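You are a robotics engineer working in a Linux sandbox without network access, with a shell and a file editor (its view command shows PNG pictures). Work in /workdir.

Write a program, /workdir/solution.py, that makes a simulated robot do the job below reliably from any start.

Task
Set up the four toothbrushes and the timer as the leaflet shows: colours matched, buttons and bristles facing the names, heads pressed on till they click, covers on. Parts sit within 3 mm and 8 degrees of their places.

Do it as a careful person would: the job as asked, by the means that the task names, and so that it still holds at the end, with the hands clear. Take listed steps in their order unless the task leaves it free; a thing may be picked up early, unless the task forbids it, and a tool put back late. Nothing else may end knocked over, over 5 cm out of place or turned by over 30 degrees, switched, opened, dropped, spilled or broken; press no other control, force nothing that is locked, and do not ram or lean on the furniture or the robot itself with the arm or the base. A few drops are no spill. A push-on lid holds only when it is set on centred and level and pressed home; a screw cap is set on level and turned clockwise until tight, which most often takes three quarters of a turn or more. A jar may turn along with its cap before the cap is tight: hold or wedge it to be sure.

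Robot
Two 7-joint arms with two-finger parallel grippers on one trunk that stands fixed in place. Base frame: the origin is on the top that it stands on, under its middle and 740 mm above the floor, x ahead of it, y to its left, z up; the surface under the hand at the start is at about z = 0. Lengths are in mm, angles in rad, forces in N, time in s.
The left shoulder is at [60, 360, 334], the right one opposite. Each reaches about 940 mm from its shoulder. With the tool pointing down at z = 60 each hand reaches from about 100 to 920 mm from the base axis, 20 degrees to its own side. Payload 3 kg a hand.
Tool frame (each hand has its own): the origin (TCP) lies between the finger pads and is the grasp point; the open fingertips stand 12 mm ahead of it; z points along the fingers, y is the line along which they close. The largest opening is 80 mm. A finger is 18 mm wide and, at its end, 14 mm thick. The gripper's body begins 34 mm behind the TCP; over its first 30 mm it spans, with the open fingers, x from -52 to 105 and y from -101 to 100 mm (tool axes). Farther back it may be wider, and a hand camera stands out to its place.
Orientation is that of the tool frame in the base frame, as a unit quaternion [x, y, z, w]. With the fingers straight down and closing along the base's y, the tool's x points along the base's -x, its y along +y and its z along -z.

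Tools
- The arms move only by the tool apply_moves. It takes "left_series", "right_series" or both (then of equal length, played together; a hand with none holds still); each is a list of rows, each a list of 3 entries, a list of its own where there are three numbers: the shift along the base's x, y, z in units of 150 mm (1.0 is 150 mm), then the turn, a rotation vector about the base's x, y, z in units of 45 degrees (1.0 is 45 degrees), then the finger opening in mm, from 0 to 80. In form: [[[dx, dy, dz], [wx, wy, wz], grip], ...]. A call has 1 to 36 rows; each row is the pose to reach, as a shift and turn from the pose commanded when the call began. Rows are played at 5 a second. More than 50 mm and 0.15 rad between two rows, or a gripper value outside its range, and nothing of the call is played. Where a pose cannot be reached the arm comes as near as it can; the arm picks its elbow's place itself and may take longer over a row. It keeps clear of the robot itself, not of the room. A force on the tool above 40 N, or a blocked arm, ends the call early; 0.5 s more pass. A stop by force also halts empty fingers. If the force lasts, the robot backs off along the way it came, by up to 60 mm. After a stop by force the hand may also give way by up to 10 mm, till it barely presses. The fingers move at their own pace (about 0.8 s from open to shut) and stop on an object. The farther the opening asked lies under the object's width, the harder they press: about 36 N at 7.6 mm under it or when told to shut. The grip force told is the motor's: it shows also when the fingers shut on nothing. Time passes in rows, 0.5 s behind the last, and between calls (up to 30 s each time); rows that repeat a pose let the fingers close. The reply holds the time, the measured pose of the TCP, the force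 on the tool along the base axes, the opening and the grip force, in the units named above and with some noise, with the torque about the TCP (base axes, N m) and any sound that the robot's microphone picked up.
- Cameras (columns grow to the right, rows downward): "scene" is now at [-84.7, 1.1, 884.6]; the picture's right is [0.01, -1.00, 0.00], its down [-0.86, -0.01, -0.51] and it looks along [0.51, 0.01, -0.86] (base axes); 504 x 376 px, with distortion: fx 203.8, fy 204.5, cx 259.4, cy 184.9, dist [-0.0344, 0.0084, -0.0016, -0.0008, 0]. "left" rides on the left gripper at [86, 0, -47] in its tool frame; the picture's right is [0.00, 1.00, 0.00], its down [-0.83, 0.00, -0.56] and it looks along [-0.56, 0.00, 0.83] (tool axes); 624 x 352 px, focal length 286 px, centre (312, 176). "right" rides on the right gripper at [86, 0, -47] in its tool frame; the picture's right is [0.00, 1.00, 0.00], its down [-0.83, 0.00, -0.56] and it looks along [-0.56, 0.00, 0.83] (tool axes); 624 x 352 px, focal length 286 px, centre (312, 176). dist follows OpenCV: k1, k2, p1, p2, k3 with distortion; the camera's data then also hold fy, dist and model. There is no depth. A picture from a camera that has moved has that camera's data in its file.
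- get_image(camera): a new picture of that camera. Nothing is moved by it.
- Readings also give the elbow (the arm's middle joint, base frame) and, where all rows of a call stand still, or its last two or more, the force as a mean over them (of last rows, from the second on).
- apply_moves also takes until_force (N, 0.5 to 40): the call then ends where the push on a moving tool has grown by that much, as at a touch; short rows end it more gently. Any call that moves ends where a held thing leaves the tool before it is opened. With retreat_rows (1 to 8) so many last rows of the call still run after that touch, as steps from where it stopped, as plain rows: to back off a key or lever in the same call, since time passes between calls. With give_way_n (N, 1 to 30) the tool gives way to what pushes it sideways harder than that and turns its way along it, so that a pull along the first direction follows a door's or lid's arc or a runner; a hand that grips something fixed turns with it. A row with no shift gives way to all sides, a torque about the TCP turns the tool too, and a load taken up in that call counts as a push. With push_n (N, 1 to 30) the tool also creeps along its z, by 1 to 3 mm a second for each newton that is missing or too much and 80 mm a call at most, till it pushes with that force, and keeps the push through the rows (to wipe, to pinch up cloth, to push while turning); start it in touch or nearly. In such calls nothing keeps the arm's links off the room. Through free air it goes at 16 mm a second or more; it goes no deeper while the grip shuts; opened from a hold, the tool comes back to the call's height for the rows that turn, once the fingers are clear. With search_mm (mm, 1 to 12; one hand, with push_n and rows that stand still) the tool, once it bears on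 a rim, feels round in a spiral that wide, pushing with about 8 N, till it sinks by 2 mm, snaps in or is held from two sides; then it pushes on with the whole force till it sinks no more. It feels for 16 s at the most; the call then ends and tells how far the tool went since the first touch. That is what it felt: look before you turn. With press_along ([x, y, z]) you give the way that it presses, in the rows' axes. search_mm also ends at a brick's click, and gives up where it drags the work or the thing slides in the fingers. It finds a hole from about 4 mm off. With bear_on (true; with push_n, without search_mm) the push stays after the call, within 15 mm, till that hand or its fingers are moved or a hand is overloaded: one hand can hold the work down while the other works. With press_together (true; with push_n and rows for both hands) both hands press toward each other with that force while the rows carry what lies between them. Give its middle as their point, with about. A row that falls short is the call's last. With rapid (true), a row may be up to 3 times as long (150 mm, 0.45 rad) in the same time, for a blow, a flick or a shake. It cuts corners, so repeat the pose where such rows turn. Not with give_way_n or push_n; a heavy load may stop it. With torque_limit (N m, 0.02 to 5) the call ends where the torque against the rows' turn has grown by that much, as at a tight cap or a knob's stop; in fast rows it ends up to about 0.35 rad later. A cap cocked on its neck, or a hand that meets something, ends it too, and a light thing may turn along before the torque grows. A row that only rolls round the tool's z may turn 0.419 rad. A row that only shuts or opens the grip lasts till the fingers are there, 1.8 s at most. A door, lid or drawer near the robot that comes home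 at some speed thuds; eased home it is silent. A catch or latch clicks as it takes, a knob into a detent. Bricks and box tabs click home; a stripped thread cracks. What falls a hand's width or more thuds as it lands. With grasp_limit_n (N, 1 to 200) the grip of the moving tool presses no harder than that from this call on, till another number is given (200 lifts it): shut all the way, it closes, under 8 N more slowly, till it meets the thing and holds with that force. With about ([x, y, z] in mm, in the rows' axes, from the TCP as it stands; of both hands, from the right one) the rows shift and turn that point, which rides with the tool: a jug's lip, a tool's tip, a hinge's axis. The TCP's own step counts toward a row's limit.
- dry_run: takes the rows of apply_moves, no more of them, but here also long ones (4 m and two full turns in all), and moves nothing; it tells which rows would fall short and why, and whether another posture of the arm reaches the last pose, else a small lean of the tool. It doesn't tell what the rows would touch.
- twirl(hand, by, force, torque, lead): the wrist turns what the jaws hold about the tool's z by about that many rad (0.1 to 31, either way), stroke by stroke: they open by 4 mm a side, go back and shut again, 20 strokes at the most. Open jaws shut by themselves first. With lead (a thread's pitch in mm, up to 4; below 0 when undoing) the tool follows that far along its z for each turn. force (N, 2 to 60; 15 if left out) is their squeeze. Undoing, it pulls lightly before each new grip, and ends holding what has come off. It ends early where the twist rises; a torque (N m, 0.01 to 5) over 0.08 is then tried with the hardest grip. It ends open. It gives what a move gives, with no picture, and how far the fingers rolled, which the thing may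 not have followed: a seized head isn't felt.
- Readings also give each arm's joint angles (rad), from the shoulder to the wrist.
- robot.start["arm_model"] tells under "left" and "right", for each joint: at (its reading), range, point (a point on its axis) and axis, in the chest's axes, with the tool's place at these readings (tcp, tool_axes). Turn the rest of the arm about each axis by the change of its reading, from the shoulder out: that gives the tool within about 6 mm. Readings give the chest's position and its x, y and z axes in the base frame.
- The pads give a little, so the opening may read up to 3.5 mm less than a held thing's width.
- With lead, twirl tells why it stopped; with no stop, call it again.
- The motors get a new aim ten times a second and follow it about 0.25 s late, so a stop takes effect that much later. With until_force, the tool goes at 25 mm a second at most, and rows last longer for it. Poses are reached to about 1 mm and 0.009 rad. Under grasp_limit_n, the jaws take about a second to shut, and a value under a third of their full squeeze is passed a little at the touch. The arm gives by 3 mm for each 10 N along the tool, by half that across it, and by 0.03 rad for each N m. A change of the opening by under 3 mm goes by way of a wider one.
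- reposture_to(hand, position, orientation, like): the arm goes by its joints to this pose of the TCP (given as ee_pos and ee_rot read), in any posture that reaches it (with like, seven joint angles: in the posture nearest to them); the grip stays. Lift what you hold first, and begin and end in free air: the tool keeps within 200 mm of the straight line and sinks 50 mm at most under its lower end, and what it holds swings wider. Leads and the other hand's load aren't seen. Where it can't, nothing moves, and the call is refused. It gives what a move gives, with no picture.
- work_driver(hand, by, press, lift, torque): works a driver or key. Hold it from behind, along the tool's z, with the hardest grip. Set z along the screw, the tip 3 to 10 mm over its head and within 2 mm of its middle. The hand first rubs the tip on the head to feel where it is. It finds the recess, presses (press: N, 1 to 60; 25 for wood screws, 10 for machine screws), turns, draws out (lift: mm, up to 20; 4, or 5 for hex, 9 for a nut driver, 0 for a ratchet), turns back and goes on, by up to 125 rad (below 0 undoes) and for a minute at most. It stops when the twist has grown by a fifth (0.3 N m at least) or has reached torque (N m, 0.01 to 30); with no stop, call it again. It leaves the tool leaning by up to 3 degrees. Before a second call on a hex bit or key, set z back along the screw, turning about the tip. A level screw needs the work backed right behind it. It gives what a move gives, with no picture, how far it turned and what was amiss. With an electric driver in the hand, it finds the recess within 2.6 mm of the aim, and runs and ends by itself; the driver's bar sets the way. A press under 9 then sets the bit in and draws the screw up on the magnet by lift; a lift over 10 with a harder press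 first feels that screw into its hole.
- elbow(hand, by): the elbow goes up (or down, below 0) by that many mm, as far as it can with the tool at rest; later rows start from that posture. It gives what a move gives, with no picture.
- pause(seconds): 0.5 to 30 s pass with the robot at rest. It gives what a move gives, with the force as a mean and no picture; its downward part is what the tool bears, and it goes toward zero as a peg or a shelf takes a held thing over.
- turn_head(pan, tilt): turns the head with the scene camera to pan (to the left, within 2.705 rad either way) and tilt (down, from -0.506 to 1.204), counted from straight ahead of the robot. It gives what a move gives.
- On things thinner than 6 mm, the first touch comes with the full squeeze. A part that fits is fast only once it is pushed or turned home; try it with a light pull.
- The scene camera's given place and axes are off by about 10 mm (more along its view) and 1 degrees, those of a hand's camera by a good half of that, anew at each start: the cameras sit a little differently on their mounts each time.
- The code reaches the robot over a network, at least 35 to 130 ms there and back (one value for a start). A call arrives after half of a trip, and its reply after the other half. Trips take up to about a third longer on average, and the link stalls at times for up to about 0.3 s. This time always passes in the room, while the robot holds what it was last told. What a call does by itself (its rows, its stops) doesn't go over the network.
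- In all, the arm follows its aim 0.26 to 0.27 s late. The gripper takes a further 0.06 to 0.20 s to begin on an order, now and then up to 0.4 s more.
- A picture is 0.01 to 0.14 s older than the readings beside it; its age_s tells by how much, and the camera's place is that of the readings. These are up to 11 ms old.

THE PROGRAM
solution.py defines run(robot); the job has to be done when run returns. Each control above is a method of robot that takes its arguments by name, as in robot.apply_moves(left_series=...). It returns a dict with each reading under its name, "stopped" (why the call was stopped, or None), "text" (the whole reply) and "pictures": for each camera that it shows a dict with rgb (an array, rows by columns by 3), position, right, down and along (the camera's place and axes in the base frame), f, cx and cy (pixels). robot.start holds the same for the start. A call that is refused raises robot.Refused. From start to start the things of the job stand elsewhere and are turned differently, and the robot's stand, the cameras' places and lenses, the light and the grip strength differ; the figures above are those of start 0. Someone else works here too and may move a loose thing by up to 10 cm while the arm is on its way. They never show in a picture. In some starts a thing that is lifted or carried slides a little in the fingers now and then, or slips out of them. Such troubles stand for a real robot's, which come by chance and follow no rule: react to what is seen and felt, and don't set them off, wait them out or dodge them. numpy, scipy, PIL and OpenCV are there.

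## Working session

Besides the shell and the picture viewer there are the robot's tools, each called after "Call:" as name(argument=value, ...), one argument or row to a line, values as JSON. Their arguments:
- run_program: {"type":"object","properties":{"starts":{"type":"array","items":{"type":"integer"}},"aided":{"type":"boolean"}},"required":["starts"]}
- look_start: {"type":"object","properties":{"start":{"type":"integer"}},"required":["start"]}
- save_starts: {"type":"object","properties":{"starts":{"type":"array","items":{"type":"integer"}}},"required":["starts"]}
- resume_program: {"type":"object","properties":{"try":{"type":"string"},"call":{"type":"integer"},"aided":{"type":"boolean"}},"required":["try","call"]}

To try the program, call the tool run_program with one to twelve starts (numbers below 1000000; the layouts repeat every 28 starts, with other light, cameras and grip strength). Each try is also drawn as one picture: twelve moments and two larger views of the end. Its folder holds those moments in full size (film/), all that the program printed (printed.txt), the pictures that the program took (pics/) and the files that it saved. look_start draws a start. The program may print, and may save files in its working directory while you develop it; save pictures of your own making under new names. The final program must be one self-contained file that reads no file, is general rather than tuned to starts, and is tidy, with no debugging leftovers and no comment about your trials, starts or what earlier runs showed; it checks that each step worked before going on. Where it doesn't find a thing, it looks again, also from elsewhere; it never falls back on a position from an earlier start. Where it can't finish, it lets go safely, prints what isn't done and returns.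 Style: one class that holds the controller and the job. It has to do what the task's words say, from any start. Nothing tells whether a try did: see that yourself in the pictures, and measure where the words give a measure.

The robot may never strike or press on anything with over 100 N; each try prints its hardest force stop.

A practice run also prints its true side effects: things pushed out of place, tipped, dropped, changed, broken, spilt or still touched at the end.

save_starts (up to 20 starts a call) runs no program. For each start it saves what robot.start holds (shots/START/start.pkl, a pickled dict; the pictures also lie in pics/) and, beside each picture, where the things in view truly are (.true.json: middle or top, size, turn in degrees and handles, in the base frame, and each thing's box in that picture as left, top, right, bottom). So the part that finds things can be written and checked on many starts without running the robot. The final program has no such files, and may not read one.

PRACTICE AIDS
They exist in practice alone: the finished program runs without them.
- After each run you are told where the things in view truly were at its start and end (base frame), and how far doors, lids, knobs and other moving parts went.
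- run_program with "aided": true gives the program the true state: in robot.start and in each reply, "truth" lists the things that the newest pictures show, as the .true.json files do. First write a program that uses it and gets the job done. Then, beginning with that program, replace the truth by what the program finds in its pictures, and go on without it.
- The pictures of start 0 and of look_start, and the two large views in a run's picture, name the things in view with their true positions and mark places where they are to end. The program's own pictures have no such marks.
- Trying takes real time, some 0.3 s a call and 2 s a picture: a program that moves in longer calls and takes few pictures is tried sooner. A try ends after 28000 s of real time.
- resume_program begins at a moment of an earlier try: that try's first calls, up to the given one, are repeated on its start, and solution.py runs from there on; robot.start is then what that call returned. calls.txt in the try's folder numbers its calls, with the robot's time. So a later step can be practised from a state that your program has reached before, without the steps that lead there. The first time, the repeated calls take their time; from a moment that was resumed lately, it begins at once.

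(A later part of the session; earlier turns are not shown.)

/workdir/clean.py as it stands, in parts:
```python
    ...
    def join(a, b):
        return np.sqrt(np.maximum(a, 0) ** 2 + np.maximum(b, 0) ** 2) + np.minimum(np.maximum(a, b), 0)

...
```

Call:
run_program(
  starts=[0,1,3,6],
  aided=true,
)

```text
start 0: the program ran to its end; ended at 1477 s after 1142 calls; force stops 0; side effects: none; picture: runs/017_start0/film.png
truly, at the start (base frame, mm): stone toothbrush stand middle [284.0, 88.0, 15.0], turned 13.0 degrees; blue toothbrush handle middle [407.0, 321.0, 78.0], turned -89.0 degrees; bristle cover middle [431.0, -126.0, 15.0], turned -151.0 degrees; pink toothbrush handle middle [405.0, 433.0, 78.0], turned -89.0 degrees; bristle cover middle [404.0, -329.0, 19.0], turned 18.0 degrees; green toothbrush handle middle [407.0, 266.0, 78.0], turned -89.0 degrees; bristle cover middle [449.0, -31.0, 15.0], turned 69.0 degrees; orange toothbrush handle middle [406.0, 377.0, 78.0], turned -89.0 degrees; bristle cover middle [286.0, -434.0, 15.0], turned 68.0 degrees; sand timer middle [435.0, -210.0, 51.0], turned -92.0 degrees; brush head middle [355.0, -201.0, 44.0], turned -90.0 degrees; brush head middle [355.0, -257.0, 44.0], turned -90.0 degrees; brush head middle [355.0, -313.0, 44.0], turned -90.0 degrees; brush head middle [355.0, -369.0, 44.0], turned -90.0 degrees; toothbrush leaflet middle [583.0, -7.0, 133.0], turned -89.0 degrees; handle tray middle [361.0, 349.0, 10.0], turned -89.0 degrees
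truly, at the end (base frame, mm): stone toothbrush stand middle [284.0, 88.0, 15.0], turned 13.0 degrees; blue toothbrush handle middle [173.0, 71.0, 82.0], turned 10.0 degrees; blue marker ring middle [173.0, 71.0, 130.0], turned -151.0 degrees; bristle cover middle [174.0, 69.0, 201.0], turned -166.0 degrees; pink toothbrush handle middle [228.0, 84.0, 82.0], turned 13.0 degrees; pink marker ring middle [228.0, 84.0, 130.0], turned -93.0 degrees; bristle cover middle [228.0, 81.0, 201.0], turned 13.0 degrees; green toothbrush handle middle [336.0, 110.0, 82.0], turned 16.0 degrees; green marker ring middle [337.0, 110.0, 130.0], turned -165.0 degrees; bristle cover middle [338.0, 107.0, 201.0], turned -167.0 degrees; orange toothbrush handle middle [391.0, 124.0, 82.0], turned 13.0 degrees; orange marker ring middle [391.0, 124.0, 130.0], turned -77.0 degrees; bristle cover middle [286.0, -434.0, 15.0], turned 68.0 degrees; sand timer middle [281.0, 98.0, 55.0], turned -49.0 degrees; brush head middle [392.0, 122.0, 174.0], turned 13.0 degrees; brush head middle [337.0, 108.0, 174.0], turned 14.0 degrees
truly, parts that move: baby oil bottle flip lid turns from 0 (shut) to 150 (open) degrees: -0 at the start, -0 to -0 on the way, -0 at the end
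Looking again: the cover cannot be reached
Looking again: the cover cannot be reached
Looking again: the cover cannot be reached
Looking again: the cover cannot be reached
Not done: ('cover', 'orange')
real 1396

start 1: the program ran to its end; ended at 813 s after 494 calls; force stops 0; side effects: none; picture: runs/017_start1/film.png
truly, at the start (base frame, mm): stone toothbrush stand middle [232.0, -63.0, 15.0], turned -53.0 degrees; blue toothbrush handle middle [359.0, 209.0, 78.0], turned -87.0 degrees; blue marker ring middle [266.0, 260.0, 14.0], turned -87.0 degrees; bristle cover middle [279.0, -473.0, 19.0], turned 179.0 degrees; pink toothbrush handle middle [353.0, 321.0, 78.0], turned -87.0 degrees; pink marker ring middle [272.0, 149.0, 14.0], turned -87.0 degrees; bristle cover middle [393.0, -330.0, 19.0], turned -59.0 degrees; green toothbrush handle middle [362.0, 153.0, 78.0], turned -87.0 degrees; green marker ring middle [263.0, 316.0, 14.0], turned -87.0 degrees; orange toothbrush handle middle [356.0, 265.0, 78.0], turned -87.0 degrees; orange marker ring middle [269.0, 205.0, 14.0], turned -87.0 degrees; bristle cover middle [190.0, -281.0, 15.0], turned 67.0 degrees; sand timer middle [261.0, -324.0, 21.0], turned -116.0 degrees; brush head middle [321.0, -311.0, 44.0], turned -90.0 degrees; brush head middle [321.0, -367.0, 44.0], turned -90.0 degrees; brush head middle [322.0, -423.0, 44.0], turned -90.0 degrees
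truly, at the end (base frame, mm): stone toothbrush stand middle [232.0, -63.0, 15.0], turned -53.0 degrees; blue toothbrush handle middle [359.0, 209.0, 78.0], turned -87.0 degrees; blue marker ring middle [266.0, 260.0, 14.0], turned -87.0 degrees; bristle cover middle [279.0, -473.0, 19.0], turned 179.0 degrees; pink toothbrush handle middle [353.0, 321.0, 78.0], turned -87.0 degrees; pink marker ring middle [272.0, 149.0, 14.0], turned -87.0 degrees; bristle cover middle [393.0, -330.0, 19.0], turned -59.0 degrees; green toothbrush handle middle [362.0, 153.0, 78.0], turned -87.0 degrees; green marker ring middle [263.0, 316.0, 14.0], turned -87.0 degrees; bristle cover middle [185.0, -520.0, 15.0], turned 175.0 degrees; orange toothbrush handle middle [356.0, 265.0, 78.0], turned -87.0 degrees; orange marker ring middle [269.0, 205.0, 14.0], turned -87.0 degrees; bristle cover middle [190.0, -281.0, 15.0], turned 67.0 degrees; sand timer middle [261.0, -324.0, 21.0], turned -116.0 degrees; brush head middle [321.0, -311.0, 44.0], turned -90.0 degrees; brush head middle [321.0, -367.0, 44.0], turned -90.0 degrees
Looking again: the timer cannot be reached
Looking again: the timer cannot be reached
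Looking again: the timer cannot be reached
Looking again: the timer cannot be reached
Not done: ('timer', 'purple')
real 643

start 3: the program ran to its end; ended at 819 s after 577 calls; force stops 0; side effects: none; picture: runs/017_start3/film.png
truly, at the start (base frame, mm): stone toothbrush stand middle [227.0, -48.0, 15.0], turned 48.0 degrees; blue toothbrush handle middle [402.0, 221.0, 78.0], turned -91.0 degrees; bristle cover middle [201.0, -371.0, 15.0], turned -127.0 degrees; pink toothbrush handle middle [404.0, 333.0, 78.0], turned -91.0 degrees; bristle cover middle [423.0, -93.0, 15.0], turned -63.0 degrees; green toothbrush handle middle [401.0, 165.0, 78.0], turned -91.0 degrees; bristle cover middle [401.0, -467.0, 19.0], turned -50.0 degrees; orange toothbrush handle middle [403.0, 277.0, 78.0], turned -91.0 degrees; bristle cover middle [498.0, -356.0, 15.0], turned -31.0 degrees; brush head middle [355.0, -301.0, 44.0], turned -90.0 degrees; brush head middle [355.0, -357.0, 44.0], turned -90.0 degrees; brush head middle [355.0, -413.0, 44.0], turned -90.0 degrees; brush head middle [355.0, -469.0, 44.0], turned -90.0 degrees; toothbrush leaflet middle [603.0, -10.0, 133.0], turned -85.0 degrees; brush head tray middle [355.0, -385.0, 10.0], turned -90.0 degrees; cotton bud box middle [685.0, -515.0, 20.0], turned -96.0 degrees
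truly, at the end (base frame, mm): stone toothbrush stand middle [227.0, -48.0, 15.0], turned 48.0 degrees; blue toothbrush handle middle [402.0, 221.0, 78.0], turned -91.0 degrees; blue marker ring middle [313.0, 279.0, 14.0], turned -91.0 degrees; bristle cover middle [201.0, -371.0, 15.0], turned -127.0 degrees; pink toothbrush handle middle [404.0, 333.0, 78.0], turned -91.0 degrees; pink marker ring middle [311.0, 167.0, 14.0], turned -91.0 degrees; bristle cover middle [423.0, -93.0, 15.0], turned -63.0 degrees; green toothbrush handle middle [401.0, 165.0, 78.0], turned -91.0 degrees; green marker ring middle [314.0, 335.0, 14.0], turned -91.0 degrees; bristle cover middle [401.0, -467.0, 19.0], turned -50.0 degrees; orange toothbrush handle middle [403.0, 277.0, 78.0], turned -91.0 degrees; orange marker ring middle [312.0, 223.0, 14.0], turned -91.0 degrees; bristle cover middle [498.0, -356.0, 15.0], turned -31.0 degrees; sand timer middle [220.0, -41.0, 55.0], turned -128.0 degrees; brush head middle [355.0, -301.0, 44.0], turned -90.0 degrees; brush head middle [355.0, -357.0, 44.0], turned -90.0 degrees
truly, parts that move: baby oil bottle flip lid turns from 0 (shut) to 150 (open) degrees: -0 at the start, -0 to -0 on the way, -0 at the end
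Looking again: the handle does not keep still
Looking again: the handle does not keep still
Looking again: the handle does not keep still
Looking again: the handle does not keep still
Not done: ('handle', 'blue')
real 652

start 6: the program ran to its end; ended at 1379 s after 1124 calls; force stops 0; side effects: brush cover is still touched; picture: runs/017_start6/film.png
truly, at the start (base frame, mm): stone toothbrush stand middle [244.0, -26.0, 15.0], turned -138.0 degrees; blue toothbrush handle middle [400.0, 257.0, 78.0], turned -90.0 degrees; bristle cover middle [218.0, -202.0, 15.0], turned -164.0 degrees; pink toothbrush handle middle [400.0, 369.0, 78.0], turned -90.0 degrees; bristle cover middle [202.0, -337.0, 15.0], turned -120.0 degrees; green toothbrush handle middle [400.0, 201.0, 78.0], turned -90.0 degrees; bristle cover middle [408.0, -435.0, 19.0], turned 22.0 degrees; orange toothbrush handle middle [400.0, 313.0, 78.0], turned -90.0 degrees; bristle cover middle [503.0, -268.0, 15.0], turned -31.0 degrees; sand timer middle [228.0, -289.0, 47.0], turned 53.0 degrees; brush head middle [368.0, -259.0, 44.0], turned -89.0 degrees; brush head middle [369.0, -315.0, 44.0], turned -89.0 degrees; brush head middle [370.0, -371.0, 44.0], turned -89.0 degrees; brush head middle [372.0, -427.0, 44.0], turned -89.0 degrees; baby oil bottle flip lid middle [675.0, 545.0, 147.0], turned to -0.0 degrees (shut 0.0, open 150.0); face cream jar lid middle [685.0, 465.0, 42.0], turned -100.0 degrees
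truly, at the end (base frame, mm): stone toothbrush stand middle [244.0, -26.0, 15.0], turned -138.0 degrees; blue toothbrush handle middle [334.0, 41.0, 82.0], turned -137.0 degrees; blue marker ring middle [334.0, 41.0, 130.0], turned -123.0 degrees; bristle cover middle [207.0, 360.0, 513.0], turned 180.0 degrees; pink toothbrush handle middle [292.0, 4.0, 82.0], turned -138.0 degrees; pink marker ring middle [292.0, 3.0, 130.0], turned -110.0 degrees; bristle cover middle [202.0, -337.0, 15.0], turned -120.0 degrees; green toothbrush handle middle [209.0, -71.0, 82.0], turned -144.0 degrees; green marker ring middle [209.0, -72.0, 130.0], turned 68.0 degrees; bristle cover middle [333.0, 43.0, 201.0], turned -138.0 degrees; orange toothbrush handle middle [168.0, -109.0, 82.0], turned -139.0 degrees; orange marker ring middle [168.0, -108.0, 130.0], turned -93.0 degrees; bristle cover middle [503.0, -268.0, 15.0], turned -31.0 degrees; sand timer middle [251.0, -33.0, 55.0], turned 20.0 degrees; brush head middle [207.0, -70.0, 174.0], turned -138.0 degrees; brush head middle [166.0, -107.0, 174.0], turned -138.0 degrees
truly, parts that move: baby oil bottle flip lid turns from 0 (shut) to 150 (open) degrees: -0 at the start, -0 to -0 on the way, -0 at the end
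Looking again: the handle is not where it was seen
Looking again: the handle is not where it was seen
Looking again: the handle is not where it was seen
Looking again: the cover does not go in
Not done: ('cover', 'pink')
real 1496
```

```bash
cd /workdir; cat > sm <<'E'
#!/usr/bin/env python3
"""sm run : one line per step"""
import sys,re,glob
for run in sorted(sum([glob.glob('/workdir/runs/'+a) for a in sys.argv[1:]],[])):
    print('==',run.split('/')[-1]); row=None
    for l in open(run+'/log.txt'):
        w=l.split()
        if not w: continue
        if w[0]=='STEP':
            if row: print(row)
            row='%s %s %s'%(w[1],w[2][0],w[3])
        elif row is None: continue
        elif w[0]=='plan': row+=' P'+(re.sub(r"np.float64|[(')]|,|\[.*\]",'',' '.join(w[1:-1])).replace('left','L').replace('right','R').replace(' ','')[:12])
        elif 'refine' in w[2:3] and w[1]!='p18':
            m=re.search(r'TRUE d\[(.*?)\] yaw (\S+)',l); row+=' r%s'%w[6][1:]
            if m:
                d=max(abs(float(x)) for x in m[1].split())
                if d>1.3: row+='(%.0f)'%d
        elif 'hold' in w[2:3]:
            m=re.search(r'TRUE d\[(.*?)\]',l); u=re.search(r'used (\S+) (\S+)',l); row+=' h%s'%w[4][1:]+('u'+u[1] if float(u[1]) else '')
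            if m:
                d=max(abs(float(x)) for x in m[1].split())
                if d>1.3: row+='(%.0f)'%d
        elif w[0]=='aim': row+=' a'+w[2][1:]
        elif w[0]=='insert': row+=' I%s%s%s z%s'%(w[3],w[1][0],'c'*(w[5]=='True'),w[9])
        elif w[0]=='!!': row+=' !!'+' '.join(w[2:])
        elif w[0]=='find': row+=' F'+w[1][:2]
    print(row[:400] if row else None)
E
chmod +x sm; ./sm 017_start0 017_start6 | cut -c1-200
```

```text
== 017_start0
timer p #245 PRpurple1.4 r.81 r.83 h.60 a.91 h.58 a.91 I7T z0.1 r.87
handle b #289 PRblue6.9 r.68 r.67 h.52u1.4 a.78 h.51 a.85 I7T z-0.1 r.63
handle p #333 PLpink11.0 r.78 r.75 h.56 a.82 h.54 a.81 I7T z-0.1 r.78
handle g #381 PLgreen4.6 r.76 r.73 h.54 a.77 h.56 a.82 I7T z0.1 r.71
handle o #422 PLorange4.6 r.73 r.69 h.58 a.81 h.58 a.83 I7T z0.1 r.70
ring b #463 PLblue4.3 r.83 r.85 h.67 a.52 h.51 a.58 I7T z1.0 r.78
ring p #498 PRpink3.2 r.86 r.85 h.60 a.74 h.61 a.71 I7T z-0.1 r.69
ring g #540 PLgreen5.3 r.82 r.82 h.71 a.73 h.70 a.66 I7T z1.1 r.70
ring o #582 PLorange4.7 r.91 r.90 h.73 a.67 h.74 a.74 I7T z1.0 r.77
head b #616 PRNone4.4 r.53 r.55 h.49 a.49 h.50u2.0 a.50 r.59
head b #654 PLblue2.5 r.64 r.62 h.47(270) a.21 h.42(271) a.31 I7Tc z0.0 r.66(270)
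head p #703 PLpink6.5 r.52 r.52 h.64(284) a.63 h.64(285) a.68 I7Tc z-0.2 r.70(284)
head g #747 PLgreen2.3 r.54 r.55 h.48u1.5 a.58 h.49 a.48 I7Tc z-1.0 r.71
head o #790 PLorange1.7 r.58 r.57 h.52 a.72 h.48u2.1(2) a.73 I7Tc z-1.9 r.65
cover b #830 PRblue1.7 r.64 r.64 h.60u1.7 a.62 h.61 a.66 I10T z-0.5 r.57
cover p #882 PRpink2.2 r.56 r.58 h.66(1) a.62 h.62 a.61 I6T z0.1 r.73
cover g #921 PRgreen2.8 r.74 r.74 h.65 a.55 h.61 a.55 I7T z-0.2 r.57
cover o #963 PNone !!the cover cannot be reached
cover o #1020 PNone !!the cover cannot be reached
cover o #1079 PNone !!the cover cannot be reached
cover o #1140 PNone !!the cover cannot be reached
== 017_start6
timer p #240 PLpurple7.2 r.82 r.82 h.65 a.80 h.61(1) a.72 I28T z0.0 r.85
handle b #300 PLblue4.3 r.79 r.76 h.54 a.83 h.56 a.81 I7T z0.1 r.64
handle p #343 PLpink4.4 r.70 r.69 h.56 a.82 h.53 a.85 I7T z0.2 r.70
handle g #382 PLgreen4.6 r.77 r.73 h.52 a.85 h.51 a.88 I7T z0.1 r.67
handle o #425 PLorange4.6 r.78 r.71 h.57 a.84 h.56 a.88 I7T z-0.0 r.73
ring b #467 PRblue4.0 r.80 r.76 h.61 a.62 h.60 a.58 I4T z-0.1 r.71
ring p #511 PRpink2.0 r.86 r.85 h.65 a.76 h.61 a.71 I7T z0.0 r.70
ring g #549 PRgreen5.0 r.82 r.78 h.60 a.67 h.60 a.63 I7T z-0.2 r.69
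ring o #590 PLorange5.6 r.92 r.90 h.72 a.75 h.66 a.72 I7T z1.7 r.65
head b #637 PRblue2.0 r.57(112) r.59(112) h.49u1.7(300) a.25 h.55(302) a.36 I7Tc z-1.5 r.67(301)
head p #685 PRpink1.5 r.48(56) r.46(56) h.72u5.2(262) a.67 h.71(264) a.70 I7Tc z0.0 r.71(264)
head g #726 PLgreen2.8 r.51 r.50 h.56 a.66 h.51u2.3(2) a.63 I7Fc z-2.2 r.66
head g #770 PLgreen0.1 r.72 r.67 h.54 !!the handle is not where it was seen
head g #820 PLgreen0.1 h.43u4.9(4) !!the handle is not where it was seen
head g #855 PLgreen0.1 h.54u4.7(2) !!the handle is not where it was seen
head g #888 PLgreen0.2 h.59u3.2 a.17 h.54 a.43 I7T z0.1 r.58
head o #910 PLorange3.4 r.53 r.51 h.54 a.71 h.59 a.65 I6Tc z-0.3 r.73
cover b #953 PRblue2.8 r.44 r.56 h.76 a.64 h.72 a.73 I7T z0.2 r.66
cover p #998 PLpink8.9 r.73 r.67 h.69 a.47 h.60 a.50 !!the cover does not go in
```

```bash
cd /workdir; grep -a elbow runs/017_start0/log.txt | sed -n '1,14p' | cut -c1-90; grep -ac elbow runs/017_start0/log.txt; grep -ac 'posture off' runs/017_start0/log.txt; ./lg 017_start6 | grep -av elbow | grep -a -m1 -A16 'STEP timer' | tail -14; ./lg 017_start6 | grep -av elbow | grep -a -m1 -A13 'STEP cover pink'
```

```text
  #10 elbow 14 [-132.1, 364.5, 597.5] from [-132.1, 293.8, 586.6]
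  #16 elbow 3 [-149.5, 382.6, 582.9] from [-149.5, 382.6, 582.9]
  #22 elbow 3 [-128.3, 393.4, 598.6] from [-128.3, 393.4, 598.6]
  #24 elbow 6 [-132.4, 400.8, 597.2] from [-132.4, 400.8, 597.2]
  #26 elbow 5 [-134.6, 389.6, 594.0] from [-128.9, 399.9, 595.8]
  #31 elbow 3 [-128.2, 389.8, 597.5] from [-125.1, 390.6, 596.2]
  #33 elbow 4 [-122.7, 398.7, 601.8] from [-122.7, 398.7, 601.8]
  #35 elbow 5 [-119.9, 393.4, 602.8] from [-117.3, 402.4, 604.7]
  #37 elbow 4 [-115.4, 393.0, 607.2] from [-114.4, 395.4, 606.8]
  #39 elbow 4 [-110.0, 400.8, 611.6] from [-107.1, 401.9, 611.9]
  #41 elbow 3 [-104.6, 402.2, 614.3] from [-102.3, 402.4, 613.9]
  #43 elbow 4 [-93.1, 404.6, 617.7] from [-94.6, 403.7, 619.8]
  #45 elbow 3 [-90.5, 411.5, 619.4] from [-91.2, 411.6, 619.0]
  #47 elbow 4 [-85.7, 415.2, 621.2] from [-85.7, 415.2, 621.2]
127
14
  #247 p20 refine timer:purple True sup 0.82 [227.5 -289.4 0 0 0 0] moved 0.1 TRUE d[-0.5 -0.4  0. ] yaw 53.0
  #260 p22 hold sup 0.65 fit [0.3 0.3 0 0.2 -0.1 0] used 0 0 open 24.4 TRUE d[-0.8 -0.5  0.1] yaw 21.0
  aim sup 0.80 moved [0.1 0.1] [250.7 -34.0 8.0 0 0 -33.1]
  #265 p23 hold sup 0.61 fit [0.2 0.3 0 0.3 -0.1 0] used 0 0 open 24.4 TRUE d[-1.4  0.4 -0.1] yaw 20 tilt 1
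  aim sup 0.72 moved [ 0.1 -0.3] [250.8 -34.2 8.0 0 0 -33.1]
  #271 row 5 c z [249.9, -34.3, 112.7] F [-0.6, 0.2, -0.3] open 24.4
  #278 row 5 c z [250.9, -34.2, 113.7] F [0.1, -0.2, 0.5] open 24.4
  #285 row 5 c z [250.7, -33.9, 112.5] F [-0.2, -0.4, -0.4] open 24.4
  #293 row 10 z [249.3, -33.1, 93.7] F [-0.5, 0.3, 0.9] open 24.4
  insert True calls 28 click False err [-1.1 0.3 0 0 -0.3 -0.1]
  #300 p25 refine timer:purple True sup 0.85 [249.7 -33.3 8.0 0 0 -33.1] moved 1.5 TRUE d[-1.3 -0.3 -0. ] yaw 20
STEP handle blue #300 t=367
  plan ('left', 'blue', (4.3), '[0 0 119.0 -11.8 11.8 89.4]') 1.5s
  #304 p26 refine handle:blue True sup 0.79 [400 256.9 4.0 0 0 -91.0] moved 0.1 TRUE d[-0.  -0.1  0. ] yaw -90
STEP cover pink #998 t=1247
  plan ('left', 'pink', (8.9), '[0 0 24.0 0 30 0]') 0.2s
  #1007 p142 refine cover:aqua True sup 0.73 [217.6 -201.5 0 0 0 18.2] moved 0.2 TRUE d[-0.4  0.5  0. ] yaw -164.0
  #1011 p143 refine cover:aqua True sup 0.67 [217.7 -201.3 0 0 0 17.2] moved 0.2 TRUE d[-0.3  0.7 -0. ] yaw -164.0
  #1026 p145 hold sup 0.69 fit [0.1 0.1 0.6 0.1 -0.1 0] used 0 0 open 19.5 TRUE d[-0.  -0.4 -0.1] yaw 42.0 tilt 1
  aim sup 0.47 moved [ 0.  -0.2] [290.5 5.8 186.0 0 0 -138.1]
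  #1030 p146 hold sup 0.60 fit [0.2 0.1 0.4 0.1 -0.3 0] used 0 0 open 19.5 TRUE d[-0.6  0.6  0.4] yaw 42.0
  aim sup 0.50 moved [-0.2 -0. ] [290.3 5.8 186.0 0 0 -138.1]
  #1036 row 3 c z [290.5, 5.1, 239.2] F [0.1, 0.3, 0.5] open 19.5
  #1043 row 4 c z [290.5, 5.4, 239.1] F [0.6, 0.1, -0.4] open 19.5
  #1050 row 4 c z [291.7, 6.3, 239.0] F [-1.0, 0.7, 1.1] open 19.5
  #1057 row 5 c z [289.4, 5.9, 239.0] F [-0.9, -0.2, 0.4] open 19.5
  #1064 row 4 c z [289.4, 5.0, 239.0] F [-0.2, 0.3, 1.2] open 19.5
  #1071 row 4 c z [289.5, 4.7, 239.0] F [0.3, -0.1, 1.1] open 19.5
```

```bash
cd /workdir; ls; wc -l src/*; cat build.sh; cat src/a_head.py src/b_things.py
```

```text
build.sh
clean.py
dev
dev2
lg
pics
runs
shots
sm
solution.py
src
start0
  160 src/a_head.py
  167 src/b_things.py
  231 src/c_motion.py
  266 src/d_vision.py
  336 src/e_job.py
 1160 total
#!/bin/bash
cd /workdir; cat src/a_head.py src/b_things.py src/c_motion.py src/d_vision.py src/e_job.py > clean.py
if [ "$1" = final ]; then cp clean.py solution.py; else cat clean.py dev2/hooks.py > solution.py; fi
python3 -m pyflakes clean.py 2>/dev/null; python3 -c "import solution"
"""Sets up four toothbrushes and a sand timer in their stand, as the leaflet shows.

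Lengths are in mm, forces in N, and poses are 4 x 4 matrices in the base frame. A part's frame has
its origin in the middle of its foot and z along its axis; button, bristles and names face its -y.
"""
from itertools import product
from types import SimpleNamespace as Record

import cv2
import numpy as np
from numpy.linalg import inv, norm
from scipy.optimize import least_squares
from scipy.spatial.transform import Rotation

X, Y, Z = range(3)
DEG = np.pi / 180


def move(x=0.0, y=0.0, z=0.0):
    pose = np.eye(4)
    pose[:3, 3] = x, y, z
    return pose


def turn(axis, angle):
    """The rotation about a coordinate axis; an array of angles gives a stack of them."""
    pose = np.tile(np.eye(4), np.shape(angle) + (1, 1))
    i, j = (axis + 1) % 3, (axis + 2) % 3
    pose[..., i, i] = pose[..., j, j] = np.cos(angle)
    pose[..., j, i] = np.sin(angle)
    pose[..., i, j] = -np.sin(angle)
    return pose


def twist(six):
    """The pose for a shift and a rotation vector; rows of them give a stack."""
    six = np.array(six, float)
    pose = np.tile(np.eye(4), six.shape[:-1] + (1, 1))
    pose[..., :3, 3], pose[..., :3, :3] = six[..., :3], Rotation.from_rotvec(six[..., 3:]).as_matrix()
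    return pose


def per_radian(spread):
    """Three shifts and three turns, with the turns changed from degrees to radians."""
    return np.array(spread) * (1, 1, 1, DEG, DEG, DEG)


def rotation_vector(pose):
    return Rotation.from_matrix(pose[..., :3, :3]).as_rotvec()


def yaws(step, span=360):
    return turn(Z, np.arange(0, span, step) * DEG)


def heading(pose):
    return np.arctan2(pose[1, 0], pose[0, 0])


def apart(pose, other):
    """How far two poses are from each other, in mm and in degrees."""
    return norm((pose - other)[:3, 3]), norm(rotation_vector(pose @ inv(other))) / DEG


def transform(pose, points):
    return points @ np.swapaxes(pose[..., :3, :3], -1, -2) + pose[..., None, :3, 3]


def prism(pose, half_x, half_y, bottom, top, corner=0.0):
    """An obstacle: a rectangle with rounded corners, drawn out along the pose's z."""
    return np.r_[inv(pose @ move(z=(bottom + top) / 2))[:3].ravel(),
                 half_x - corner, half_y - corner, (top - bottom) / 2, corner]


def distances(points, prisms):
    """Signed distances from points (..., 3) to m prisms, as (..., m)."""
    prisms, points = prisms.astype("f4"), points.astype("f4")
    x, y, z = (np.abs(points @ prisms[:, 4 * k:4 * k + 3].T + prisms[:, 4 * k + 3]) - prisms[:, 12 + k]
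               for k in range(3))

    def join(a, b):
        return np.sqrt(np.maximum(a, 0) ** 2 + np.maximum(b, 0) ** 2) + np.minimum(np.maximum(a, b), 0)

    return join(join(x, y) - prisms[:, 15], z)


# ---------------------------------------------------------------------------------------- the robot
HANDS = ("left", "right")
SIDE = {"left": 1, "right": -1}
SHOULDER = {hand: np.array([60.0, 360.0 * SIDE[hand], 334.0]) for hand in HANDS}
JOINT_SIGNS = {"left": np.array([-1, 1, -1, 1, -1, 1, -1]), "right": np.ones(7)}
UPPER_ARM, FOREARM, WRIST = np.array([[82.5, 0, 316], [-82.5, 0, 384], [-88, 0, 207]])
JOINT_LOW = np.array([-2.7, -1.6, -2.7, 0.45, -2.7, -0.45, -3.5])
JOINT_HIGH = np.array([2.7, 1.6, 2.7, 2.98, 2.7, 2.4, 1.93])
READY = np.array([0, -0.85, 0, 2.8, 0, 1.19, 0])
PARKED = np.array([0, -1.25, 0, 2.45, 0, 1.94, 0])
DOWN = turn(Y, np.pi)
MOUNT = move(86, 0, -47) @ turn(Y, -34.17 * DEG) @ turn(Z, 90 * DEG)
# Spheres (x, y, z, radius) that wrap the links, by the number of the joint that carries them.
ARM_SPHERES = {
    2: [(30, 0, 250, 75), (82, -40, 316, 68), (82, 40, 316, 68)],
    3: [(-50, 0, 60, 72), (-82, 0, 125, 70), (-82, 0, 195, 72)],
    4: [(0, side * y, z, 62) for side in (-1, 1) for y, z in ((50, -120), (60, -55), (70, 0))],
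    5: [(-30, 0, 0, 65), (-88, 0, -15, 60), (-88, 0, 40, 56)],
}
HAND_SPHERES = ([(0, y, -55, 23) for y in np.linspace(-82, 82, 11)]
                + [(0, y, -88, 33) for y in np.linspace(-72, 72, 7)]
                + [(0, -52, -125, 36), (0, 0, -128, 50), (0, 52, -125, 36), (-38, 0, -55, 20), (-38, 0, -72, 20),
                   (50, 0, -78, 25), (92, -12, -64, 28), (92, 12, -64, 28)])
# For a finger, y counts outward from the face of its pad.
FINGER_SPHERES = [(x, 7, z, 6) for x in (-4, 4) for z in (6, -3)] + [(0, 13, -14, 11), (0, 16, -26, 12)]
TRUNK = [prism(move(), 55, 55, 0, 100, 55), prism(turn(Y, -6 * DEG), 35, 35, 0, 950, 20), prism(move(-85), 70, 90, 820, 980)]
TRUNK += [prism(move(x + ahead, y), *size) for x, y, _ in SHOULDER.values() for ahead, size in
          ((-40, (115, 100, 0, 150, 50)), (0, (75, 75, 0, 400, 75)), (0, (130, 130, 250, 400, 130)))]


def link_poses(hand, joints):
    """The poses of an arm's seven links, of which the last is the tool."""
    joints = np.asarray(joints) * JOINT_SIGNS[hand]
    offsets = {3: UPPER_ARM, 4: FOREARM, 6: WRIST}
    pose, poses = move(*SHOULDER[hand]), []
    for k in range(7):
        pose = pose @ move(*offsets.get(k, ())) @ turn(Y if k % 2 else Z, joints[..., k])
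        poses.append(pose)
    return poses


def follow(hand, joints, tool):
    """The posture in which the arm's control reaches a nearby tool pose: it changes the joints least."""
    for _ in range(2):
        links = np.array(link_poses(hand, joints))
        axes = links[range(7), :3, [Z, Y] * 3 + [Z]] * JOINT_SIGNS[hand][:, None]
        jacobian = np.c_[np.cross(axes, links[-1, :3, 3] - links[:, :3, 3]), axes].T
        joints = joints + np.linalg.pinv(jacobian) @ np.r_[(tool - links[-1])[:3, 3], rotation_vector(tool @ inv(links[-1]))]
    return joints


def postures(hand, tool):
    """The joint angles that reach a tool pose, one set for each sampled angle of the last joint."""
    def about(axis, angle):
        return turn(axis, angle)[:, :3, :3]

    sign = JOINT_SIGNS[hand]
    q7 = np.linspace(JOINT_LOW[6], JOINT_HIGH[6], 140) * sign[6]
    wrist = tool[:3, :3] @ about(Z, -q7)
    span = tool[:3, 3] - wrist @ WRIST - SHOULDER[hand]
    bend = ((span ** 2).sum(1) - UPPER_ARM @ UPPER_ARM - FOREARM @ FOREARM) / (2 * norm(UPPER_ARM) * norm(FOREARM))
    q4 = np.arccos(bend.clip(-1, 1)) + np.arctan2(*UPPER_ARM[::2]) - np.arctan2(*FOREARM[::2])
    inner, outer = about(Y, -q4) @ UPPER_ARM + FOREARM, np.einsum("nji,nj->ni", wrist, span)
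    roll = -outer[:, Y] / inner[:, X]
    q5 = np.arcsin(roll.clip(-1, 1))
    q6 = np.arctan2(np.cos(q5) * inner[:, X], inner[:, Z]) - np.arctan2(outer[:, X], outer[:, Z])
    q6 = (q6 + 2) % (2 * np.pi) - 2
    upper = wrist @ about(Y, -q6) @ about(Z, -q5) @ about(Y, -q4)
    flip = np.where(upper[:, 2, 0] > 0, -1, 1)
    q1 = np.arctan2(flip * upper[:, 1, 2], flip * upper[:, 0, 2])
    q2 = flip * np.arccos(upper[:, 2, 2].clip(-1, 1))
    q3 = np.arctan2(flip * upper[:, 2, 1], -flip * upper[:, 2, 0])
    joints = np.stack([q1, q2, q3, q4, q5, q6, q7], 1) * sign
    return joints[(abs(bend) < 1) & (abs(roll) < 1) & ((joints > JOINT_LOW) & (joints < JOINT_HIGH)).all(1)]


# --------------------------------------------------------------------------------------- the things
# A colour is a stretch in the plane of log(red / green) and log(green / blue), and a tolerance.
COLOURS = {
    "blue": ((-0.06, -0.13), (-0.27, -0.33), 0.06),
    "pink": ((0.32, -0.02), (0.52, 0.0), 0.08),
    "green": ((-0.12, 0.27), (-0.30, 0.52), 0.10),
    "orange": ((0.34, 0.24), (0.56, 0.75), 0.06),
    "purple": ((0.24, -0.12), (0.22, -0.34), 0.075),
    "aqua": ((-0.04, 0.07), (-0.12, -0.04), 0.035),
    "grey": ((0.0, -0.02), (0.08, 0.09), 0.04),
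    "white": ((-0.03, -0.02), (0.12, 0.15), 0.04),
}
WOOD = np.array([0.19, 0.27])
HOLES = {"blue": -112, "pink": -56, "purple": 0, "green": 56, "orange": 112}
PANEL_RADIUS, PANEL_ANGLE = 12.9, 31
ROW = (-84, -28, 28, 84)
# What stands on the trays: x, y, radius and height of cups, pegs and pins.
HANDLE_TRAY = [(x, 45, 17, 22) for x in ROW] + [(x, -45, 6, 18) for x in ROW]
HEAD_TRAY = [(x, 0, 3, 16) for x in ROW] + [(x, -60, 5, 12) for x in ROW] + [(0, 60, 17, 22)]
LABELS = {"blue": (-111.94, 18.8), "pink": (-56.08, 19.68), "green": (56.25, 19.06), "orange": (111.78, 18.9)}


def loft(colour, *levels, x=0.0, y=0.0, lines=()):
    """A convex piece through circles (z, radius) or rounded rectangles (z, half x, half y, corner).

    Its lines are closed curves that show on its faces, as rows of a point and the face's normal."""
    levels = np.array([level if len(level) == 4 else level + level[1:] * 2 for level in levels], float)
    angle = (np.arange(32) + 0.5) * np.pi / 16
    way = np.c_[np.cos(angle), np.sin(angle)]
    points = [np.c_[np.sign(way) * (level[1:3] - level[3]) + way * level[3] + (x, y), np.full(32, level[0])]
              for level in levels]
    return Record(colour=colour, points=np.vstack(points), centre=np.array([x, y, levels[:, 0].mean()]), lines=lines,
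                  size=(*levels[:, 1:3].max(0), levels[0, 0], levels[-1, 0], levels[:, 3].max()))


def rim(radius, z):
    return np.array([(radius * np.cos(a), radius * np.sin(a), z, 0, 0, 1) for a in np.arange(32) * np.pi / 16])


def panel():
    arc = np.linspace(-PANEL_ANGLE, PANEL_ANGLE, 7) * DEG
    return np.array([(PANEL_RADIUS * np.sin(a), -PANEL_RADIUS * np.cos(a), z, np.sin(a), -np.cos(a), 0)
                     for z, angles in ((40, arc), (100, arc[::-1])) for a in angles])


def circles(radius, *heights, y=0.0):
    return np.array([(radius * np.cos(a), y + radius * np.sin(a), z)
                     for z in heights for a in np.arange(0.5, 6) * np.pi / 3])


def frame_of_marks(half_x, half_y, z):
    steps = np.linspace(-0.8, 0.8, 6)
    return np.array([(half_x * a, half_y * b, z) for s in (-1, 1) for t in steps for a, b in ((s, t), (t, s))])


def new_thing(kind, colour=None):
    """A thing's model. Pieces give its outline and bulk the room that it takes; marks (colour, weight,
    points) tell where its colours show and, with a weight below zero, where they must not."""
    bulk = None
    if kind == "timer":
        pieces = [loft(colour, (0, 12), (1, 12.8), (22, 12.8)), loft(None, (22, 12), (82, 12)),
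                  loft(colour, (82.3, 12.8), (92.5, 12.8), (94, 11.5))]
        marks = [(colour, 0.7, circles(8, 89)), (colour, 0.5, circles(8, 5, 16)),
                 (colour, -0.7, circles(20, 11, 50, 88)), (colour, -0.1, circles(4, 73))]
    elif kind == "handle":
        pieces = [loft(colour, (0, 13), (45, 13), (100, 12.7), (117.6, 10.6), lines=[rim(10.6, 117.6), panel()]),
                  loft("white", (118, 6.15), (125.5, 6.15), lines=[rim(6.15, 125.5)]), loft(None, (126, 2.1), (148, 2.1))]
        marks = [(colour, 1.3, circles(9, 30, 60, 95, 110)), (colour, -1.5, circles(21, 35, 75, 110, 135))]
    elif kind == "ring":
        pieces = [loft(colour, (0, 10.25), (8, 10.25), lines=[rim(10.25, 8), rim(6.7, 8)])]
        marks = [(colour, 1, circles(8.6, 5, 8)), (colour, -1, circles(17, 4))]
    elif kind == "head":
        pieces = [loft(colour, (0, 6.8), (21, 6.75), (34, 4.8), (46, 3.3)), loft(colour, (46, 3.3), (58, 3.3)),
                  loft(colour, (55.5, 4.2, 2.1, 1), (57.5, 5.7, 2.1, 1), (77.7, 5.7, 2.1, 1), (79.7, 4.2, 2.1, 1), y=1.2),
                  loft(colour, (57.5, 4.85, 5, 1), (77.6, 4.85, 5, 1), y=-6)]
        marks = [("thin", 1, np.r_[circles(3, 10, 25), circles(1, 45), circles(2, 64, 74)]),
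                 ("thin", -0.7, circles(14, 15, 45, 70))]
    elif kind == "cover":
        pieces = [loft(colour, (0, 8.4, 9.6, 1.4), (28.6, 8.4, 9.6, 1.4), (30, 7.1, 8.3, 1.4))]
        marks = [(colour, 1, circles(6, 10, 20, 28)), (colour, -0.7, circles(18, 4, 26))]
    elif kind == "stand":
        pieces = [loft(name, (30, half, 9.6, 0), x=x, y=-29) for name, (x, half) in LABELS.items()]
        marks = [(name, 0.35, np.array([(x + a, -29 + b, 30) for a in (-15, 0, 15) for b in (-6, 6)]))
                 for name, (x, _) in sorted(LABELS.items(), key=lambda label: label[0] != "green")]
        marks += [("white", 0.25, frame_of_marks(140, 44, 30))]
        bulk = [(move(), 145, 50, 0, 30, 18)]
    elif kind == "tray":
        pieces = [loft("grey", (0, 120, 100, 10), (20, 120, 100, 10))]
        marks = [("grey", 1, frame_of_marks(110, 90, 12)), ("grey", -1, frame_of_marks(130, 110, 12))]
        bulk = [(move(), 120, 100, 0, 4)] + [edge for side in (-1, 1) for edge in
                                             ((move(117 * side), 4, 100, 0, 20), (move(y=97 * side), 120, 4, 0, 20))]
    elif kind == "leaflet":
        pieces = [loft(None, (0, 210, 0.5, 0), (265, 210, 0.5, 0))]
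        pieces[0].points[32:, Y] += 145
        across = np.linspace(-200, 200, 21)
        sides = np.array([(side, 0.55 * z, z) for side in (-1, 1) for z in range(10, 100, 10)])
        marks = [("grey", 0.5, np.array([(x, 4, 7) for x in across])), ("grey", 0.5, sides * (203, 1, 1)),
                 ("grey", -0.5, np.array([(x, -7, 0) for x in across])), ("grey", -0.5, sides * (217, 1, 1))]
        bulk = [(move(y=20) @ turn(X, -np.arctan2(145, 265)), 220, 25, 0, 315), (move(y=165), 220, 40, 0, 270)]
    else:
        pieces = []
        marks = [("warm", side, np.array([(x, -side * y, 0) for x in range(-160, 161, 16) for y in (4, 10, 18)]))
                 for side in (1, -1)]
        bulk = [(move(y=490), 2000, 500, 0, 2000)]
    bulk = bulk or [(move(*piece.centre[:2]), *piece.size) for piece in pieces]
    return Record(kind=kind, colour=colour, pieces=pieces, marks=marks, bulk=bulk, pose=None, seat=None)


def prisms_of(thing, pose):
    return [prism(pose @ frame, *size) for frame, *size in thing.bulk]


def finger_pieces(opening):
    return [loft(None, (bottom, half_x, half_y, 1), (top, half_x, half_y, 1), y=side * (opening / 2 + y))
            for side in (-1, 1) for bottom, top, half_x, half_y, y in ((-8, 12, 9.5, 7.5, 7), (-34, -6, 12, 13, 15))]


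def unlikeness(colour, tone):
    """How far pixels are from a colour, in units of its tolerance."""
    start, end, tolerance = COLOURS[colour]
    way, offset = np.subtract(end, start, dtype="f4"), tone[..., :2] - np.array(start, "f4")
    offset -= (offset @ way / (way @ way)).clip(0, 1)[..., None] * way
    return np.sqrt(offset[..., 0] ** 2 + offset[..., 1] ** 2) / tolerance


def likeness(colour, tone):
    """How well pixels match a colour; "thin" is white that stands out, "warm" tells wood from wall."""
    if colour == "warm":
        return (tone[..., 1].clip(0.12, 0.42) - 0.23) * 8
    if colour == "thin":
        return likeness("white", tone) * (tone[..., 2] / 0.15 - 0.4).clip(0, 1)
    return np.exp(-0.5 * unlikeness(colour, tone) ** 2)


# ------------------------------------------------------------------------------------------ the job
# For each kind of part: its length, the turn (degrees) after which it looks the same, what it sits on,
# its seat's offset and height, the depth over which it slides home and the force that seats it.
# A hold is its point (y, z), its spins about the part's axis, the part's width there and its cost.
ANY_SPIN = range(0, 360, 15)
KINDS = {
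    "timer": Record(length=94, period=15, base="stand", offset=0, height=8, depth=22, force=6,
                    holds=[(0, 86, ANY_SPIN, 25, 0)]),
    "handle": Record(length=148, period=360, base="stand", offset=0, height=8, depth=22, force=6,
                     holds=[(0, 119, range(45, 136, 15), 23.5, 0), (0, 119, range(150, 391, 15), 23.5, 3),
                            (0, 100, ANY_SPIN, 25, 5)]),
    "ring": Record(length=8, period=15, base="handle", offset=0, height=126, depth=8, force=4,
                   holds=[(0, 14, ANY_SPIN, 20, 0)]),
    "head": Record(length=80, period=360, base="handle", offset=0, height=134, depth=22, force=22,
                   holds=[(0, 70, (90, 270), 11.5, 0)]),
    "cover": Record(length=30, period=180, base="head", offset=-3, height=186, depth=28, force=5,
                    holds=[(0, 24, (90, 270), 16.2, 0), (0, 24, (0, 180), 19.2, 0.3)]),
}
HOVER = 110
# Looks at the table (x, y) and at the stand (place along it): azimuth, pitch and distance follow.
SURVEY = [(400, 380, 0, 75, 420), (330, 480, 90, 62, 400), (220, 330, 180, 62, 400), (330, 150, -90, 62, 400),
          (400, 120, 0, 62, 420)]
STAND_LOOKS = [(-50, 70, 72, 260), (0, 0, 45, 270), (60, -90, 62, 250), (0, -170, 56, 270)]


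def grasps_of(kind):
    """The ways to hold a part: the tool's pose in the part's frame. Steep ones may stand off its axis."""
    return [Record(pose=move(0, y, z) @ turn(Z, spin * DEG) @ move(np.sign(tilt) * aside) @ turn(Y, tilt * DEG) @ DOWN,
                   width=width, opening=width + 15, cost=cost + aside / 4)
            for y, z, spins, width, cost in KINDS[kind].holds for spin in spins for tilt in range(-90, 91, 15)
            for aside in ((0, 5, 9) if abs(tilt) >= 45 else (0,))]
```

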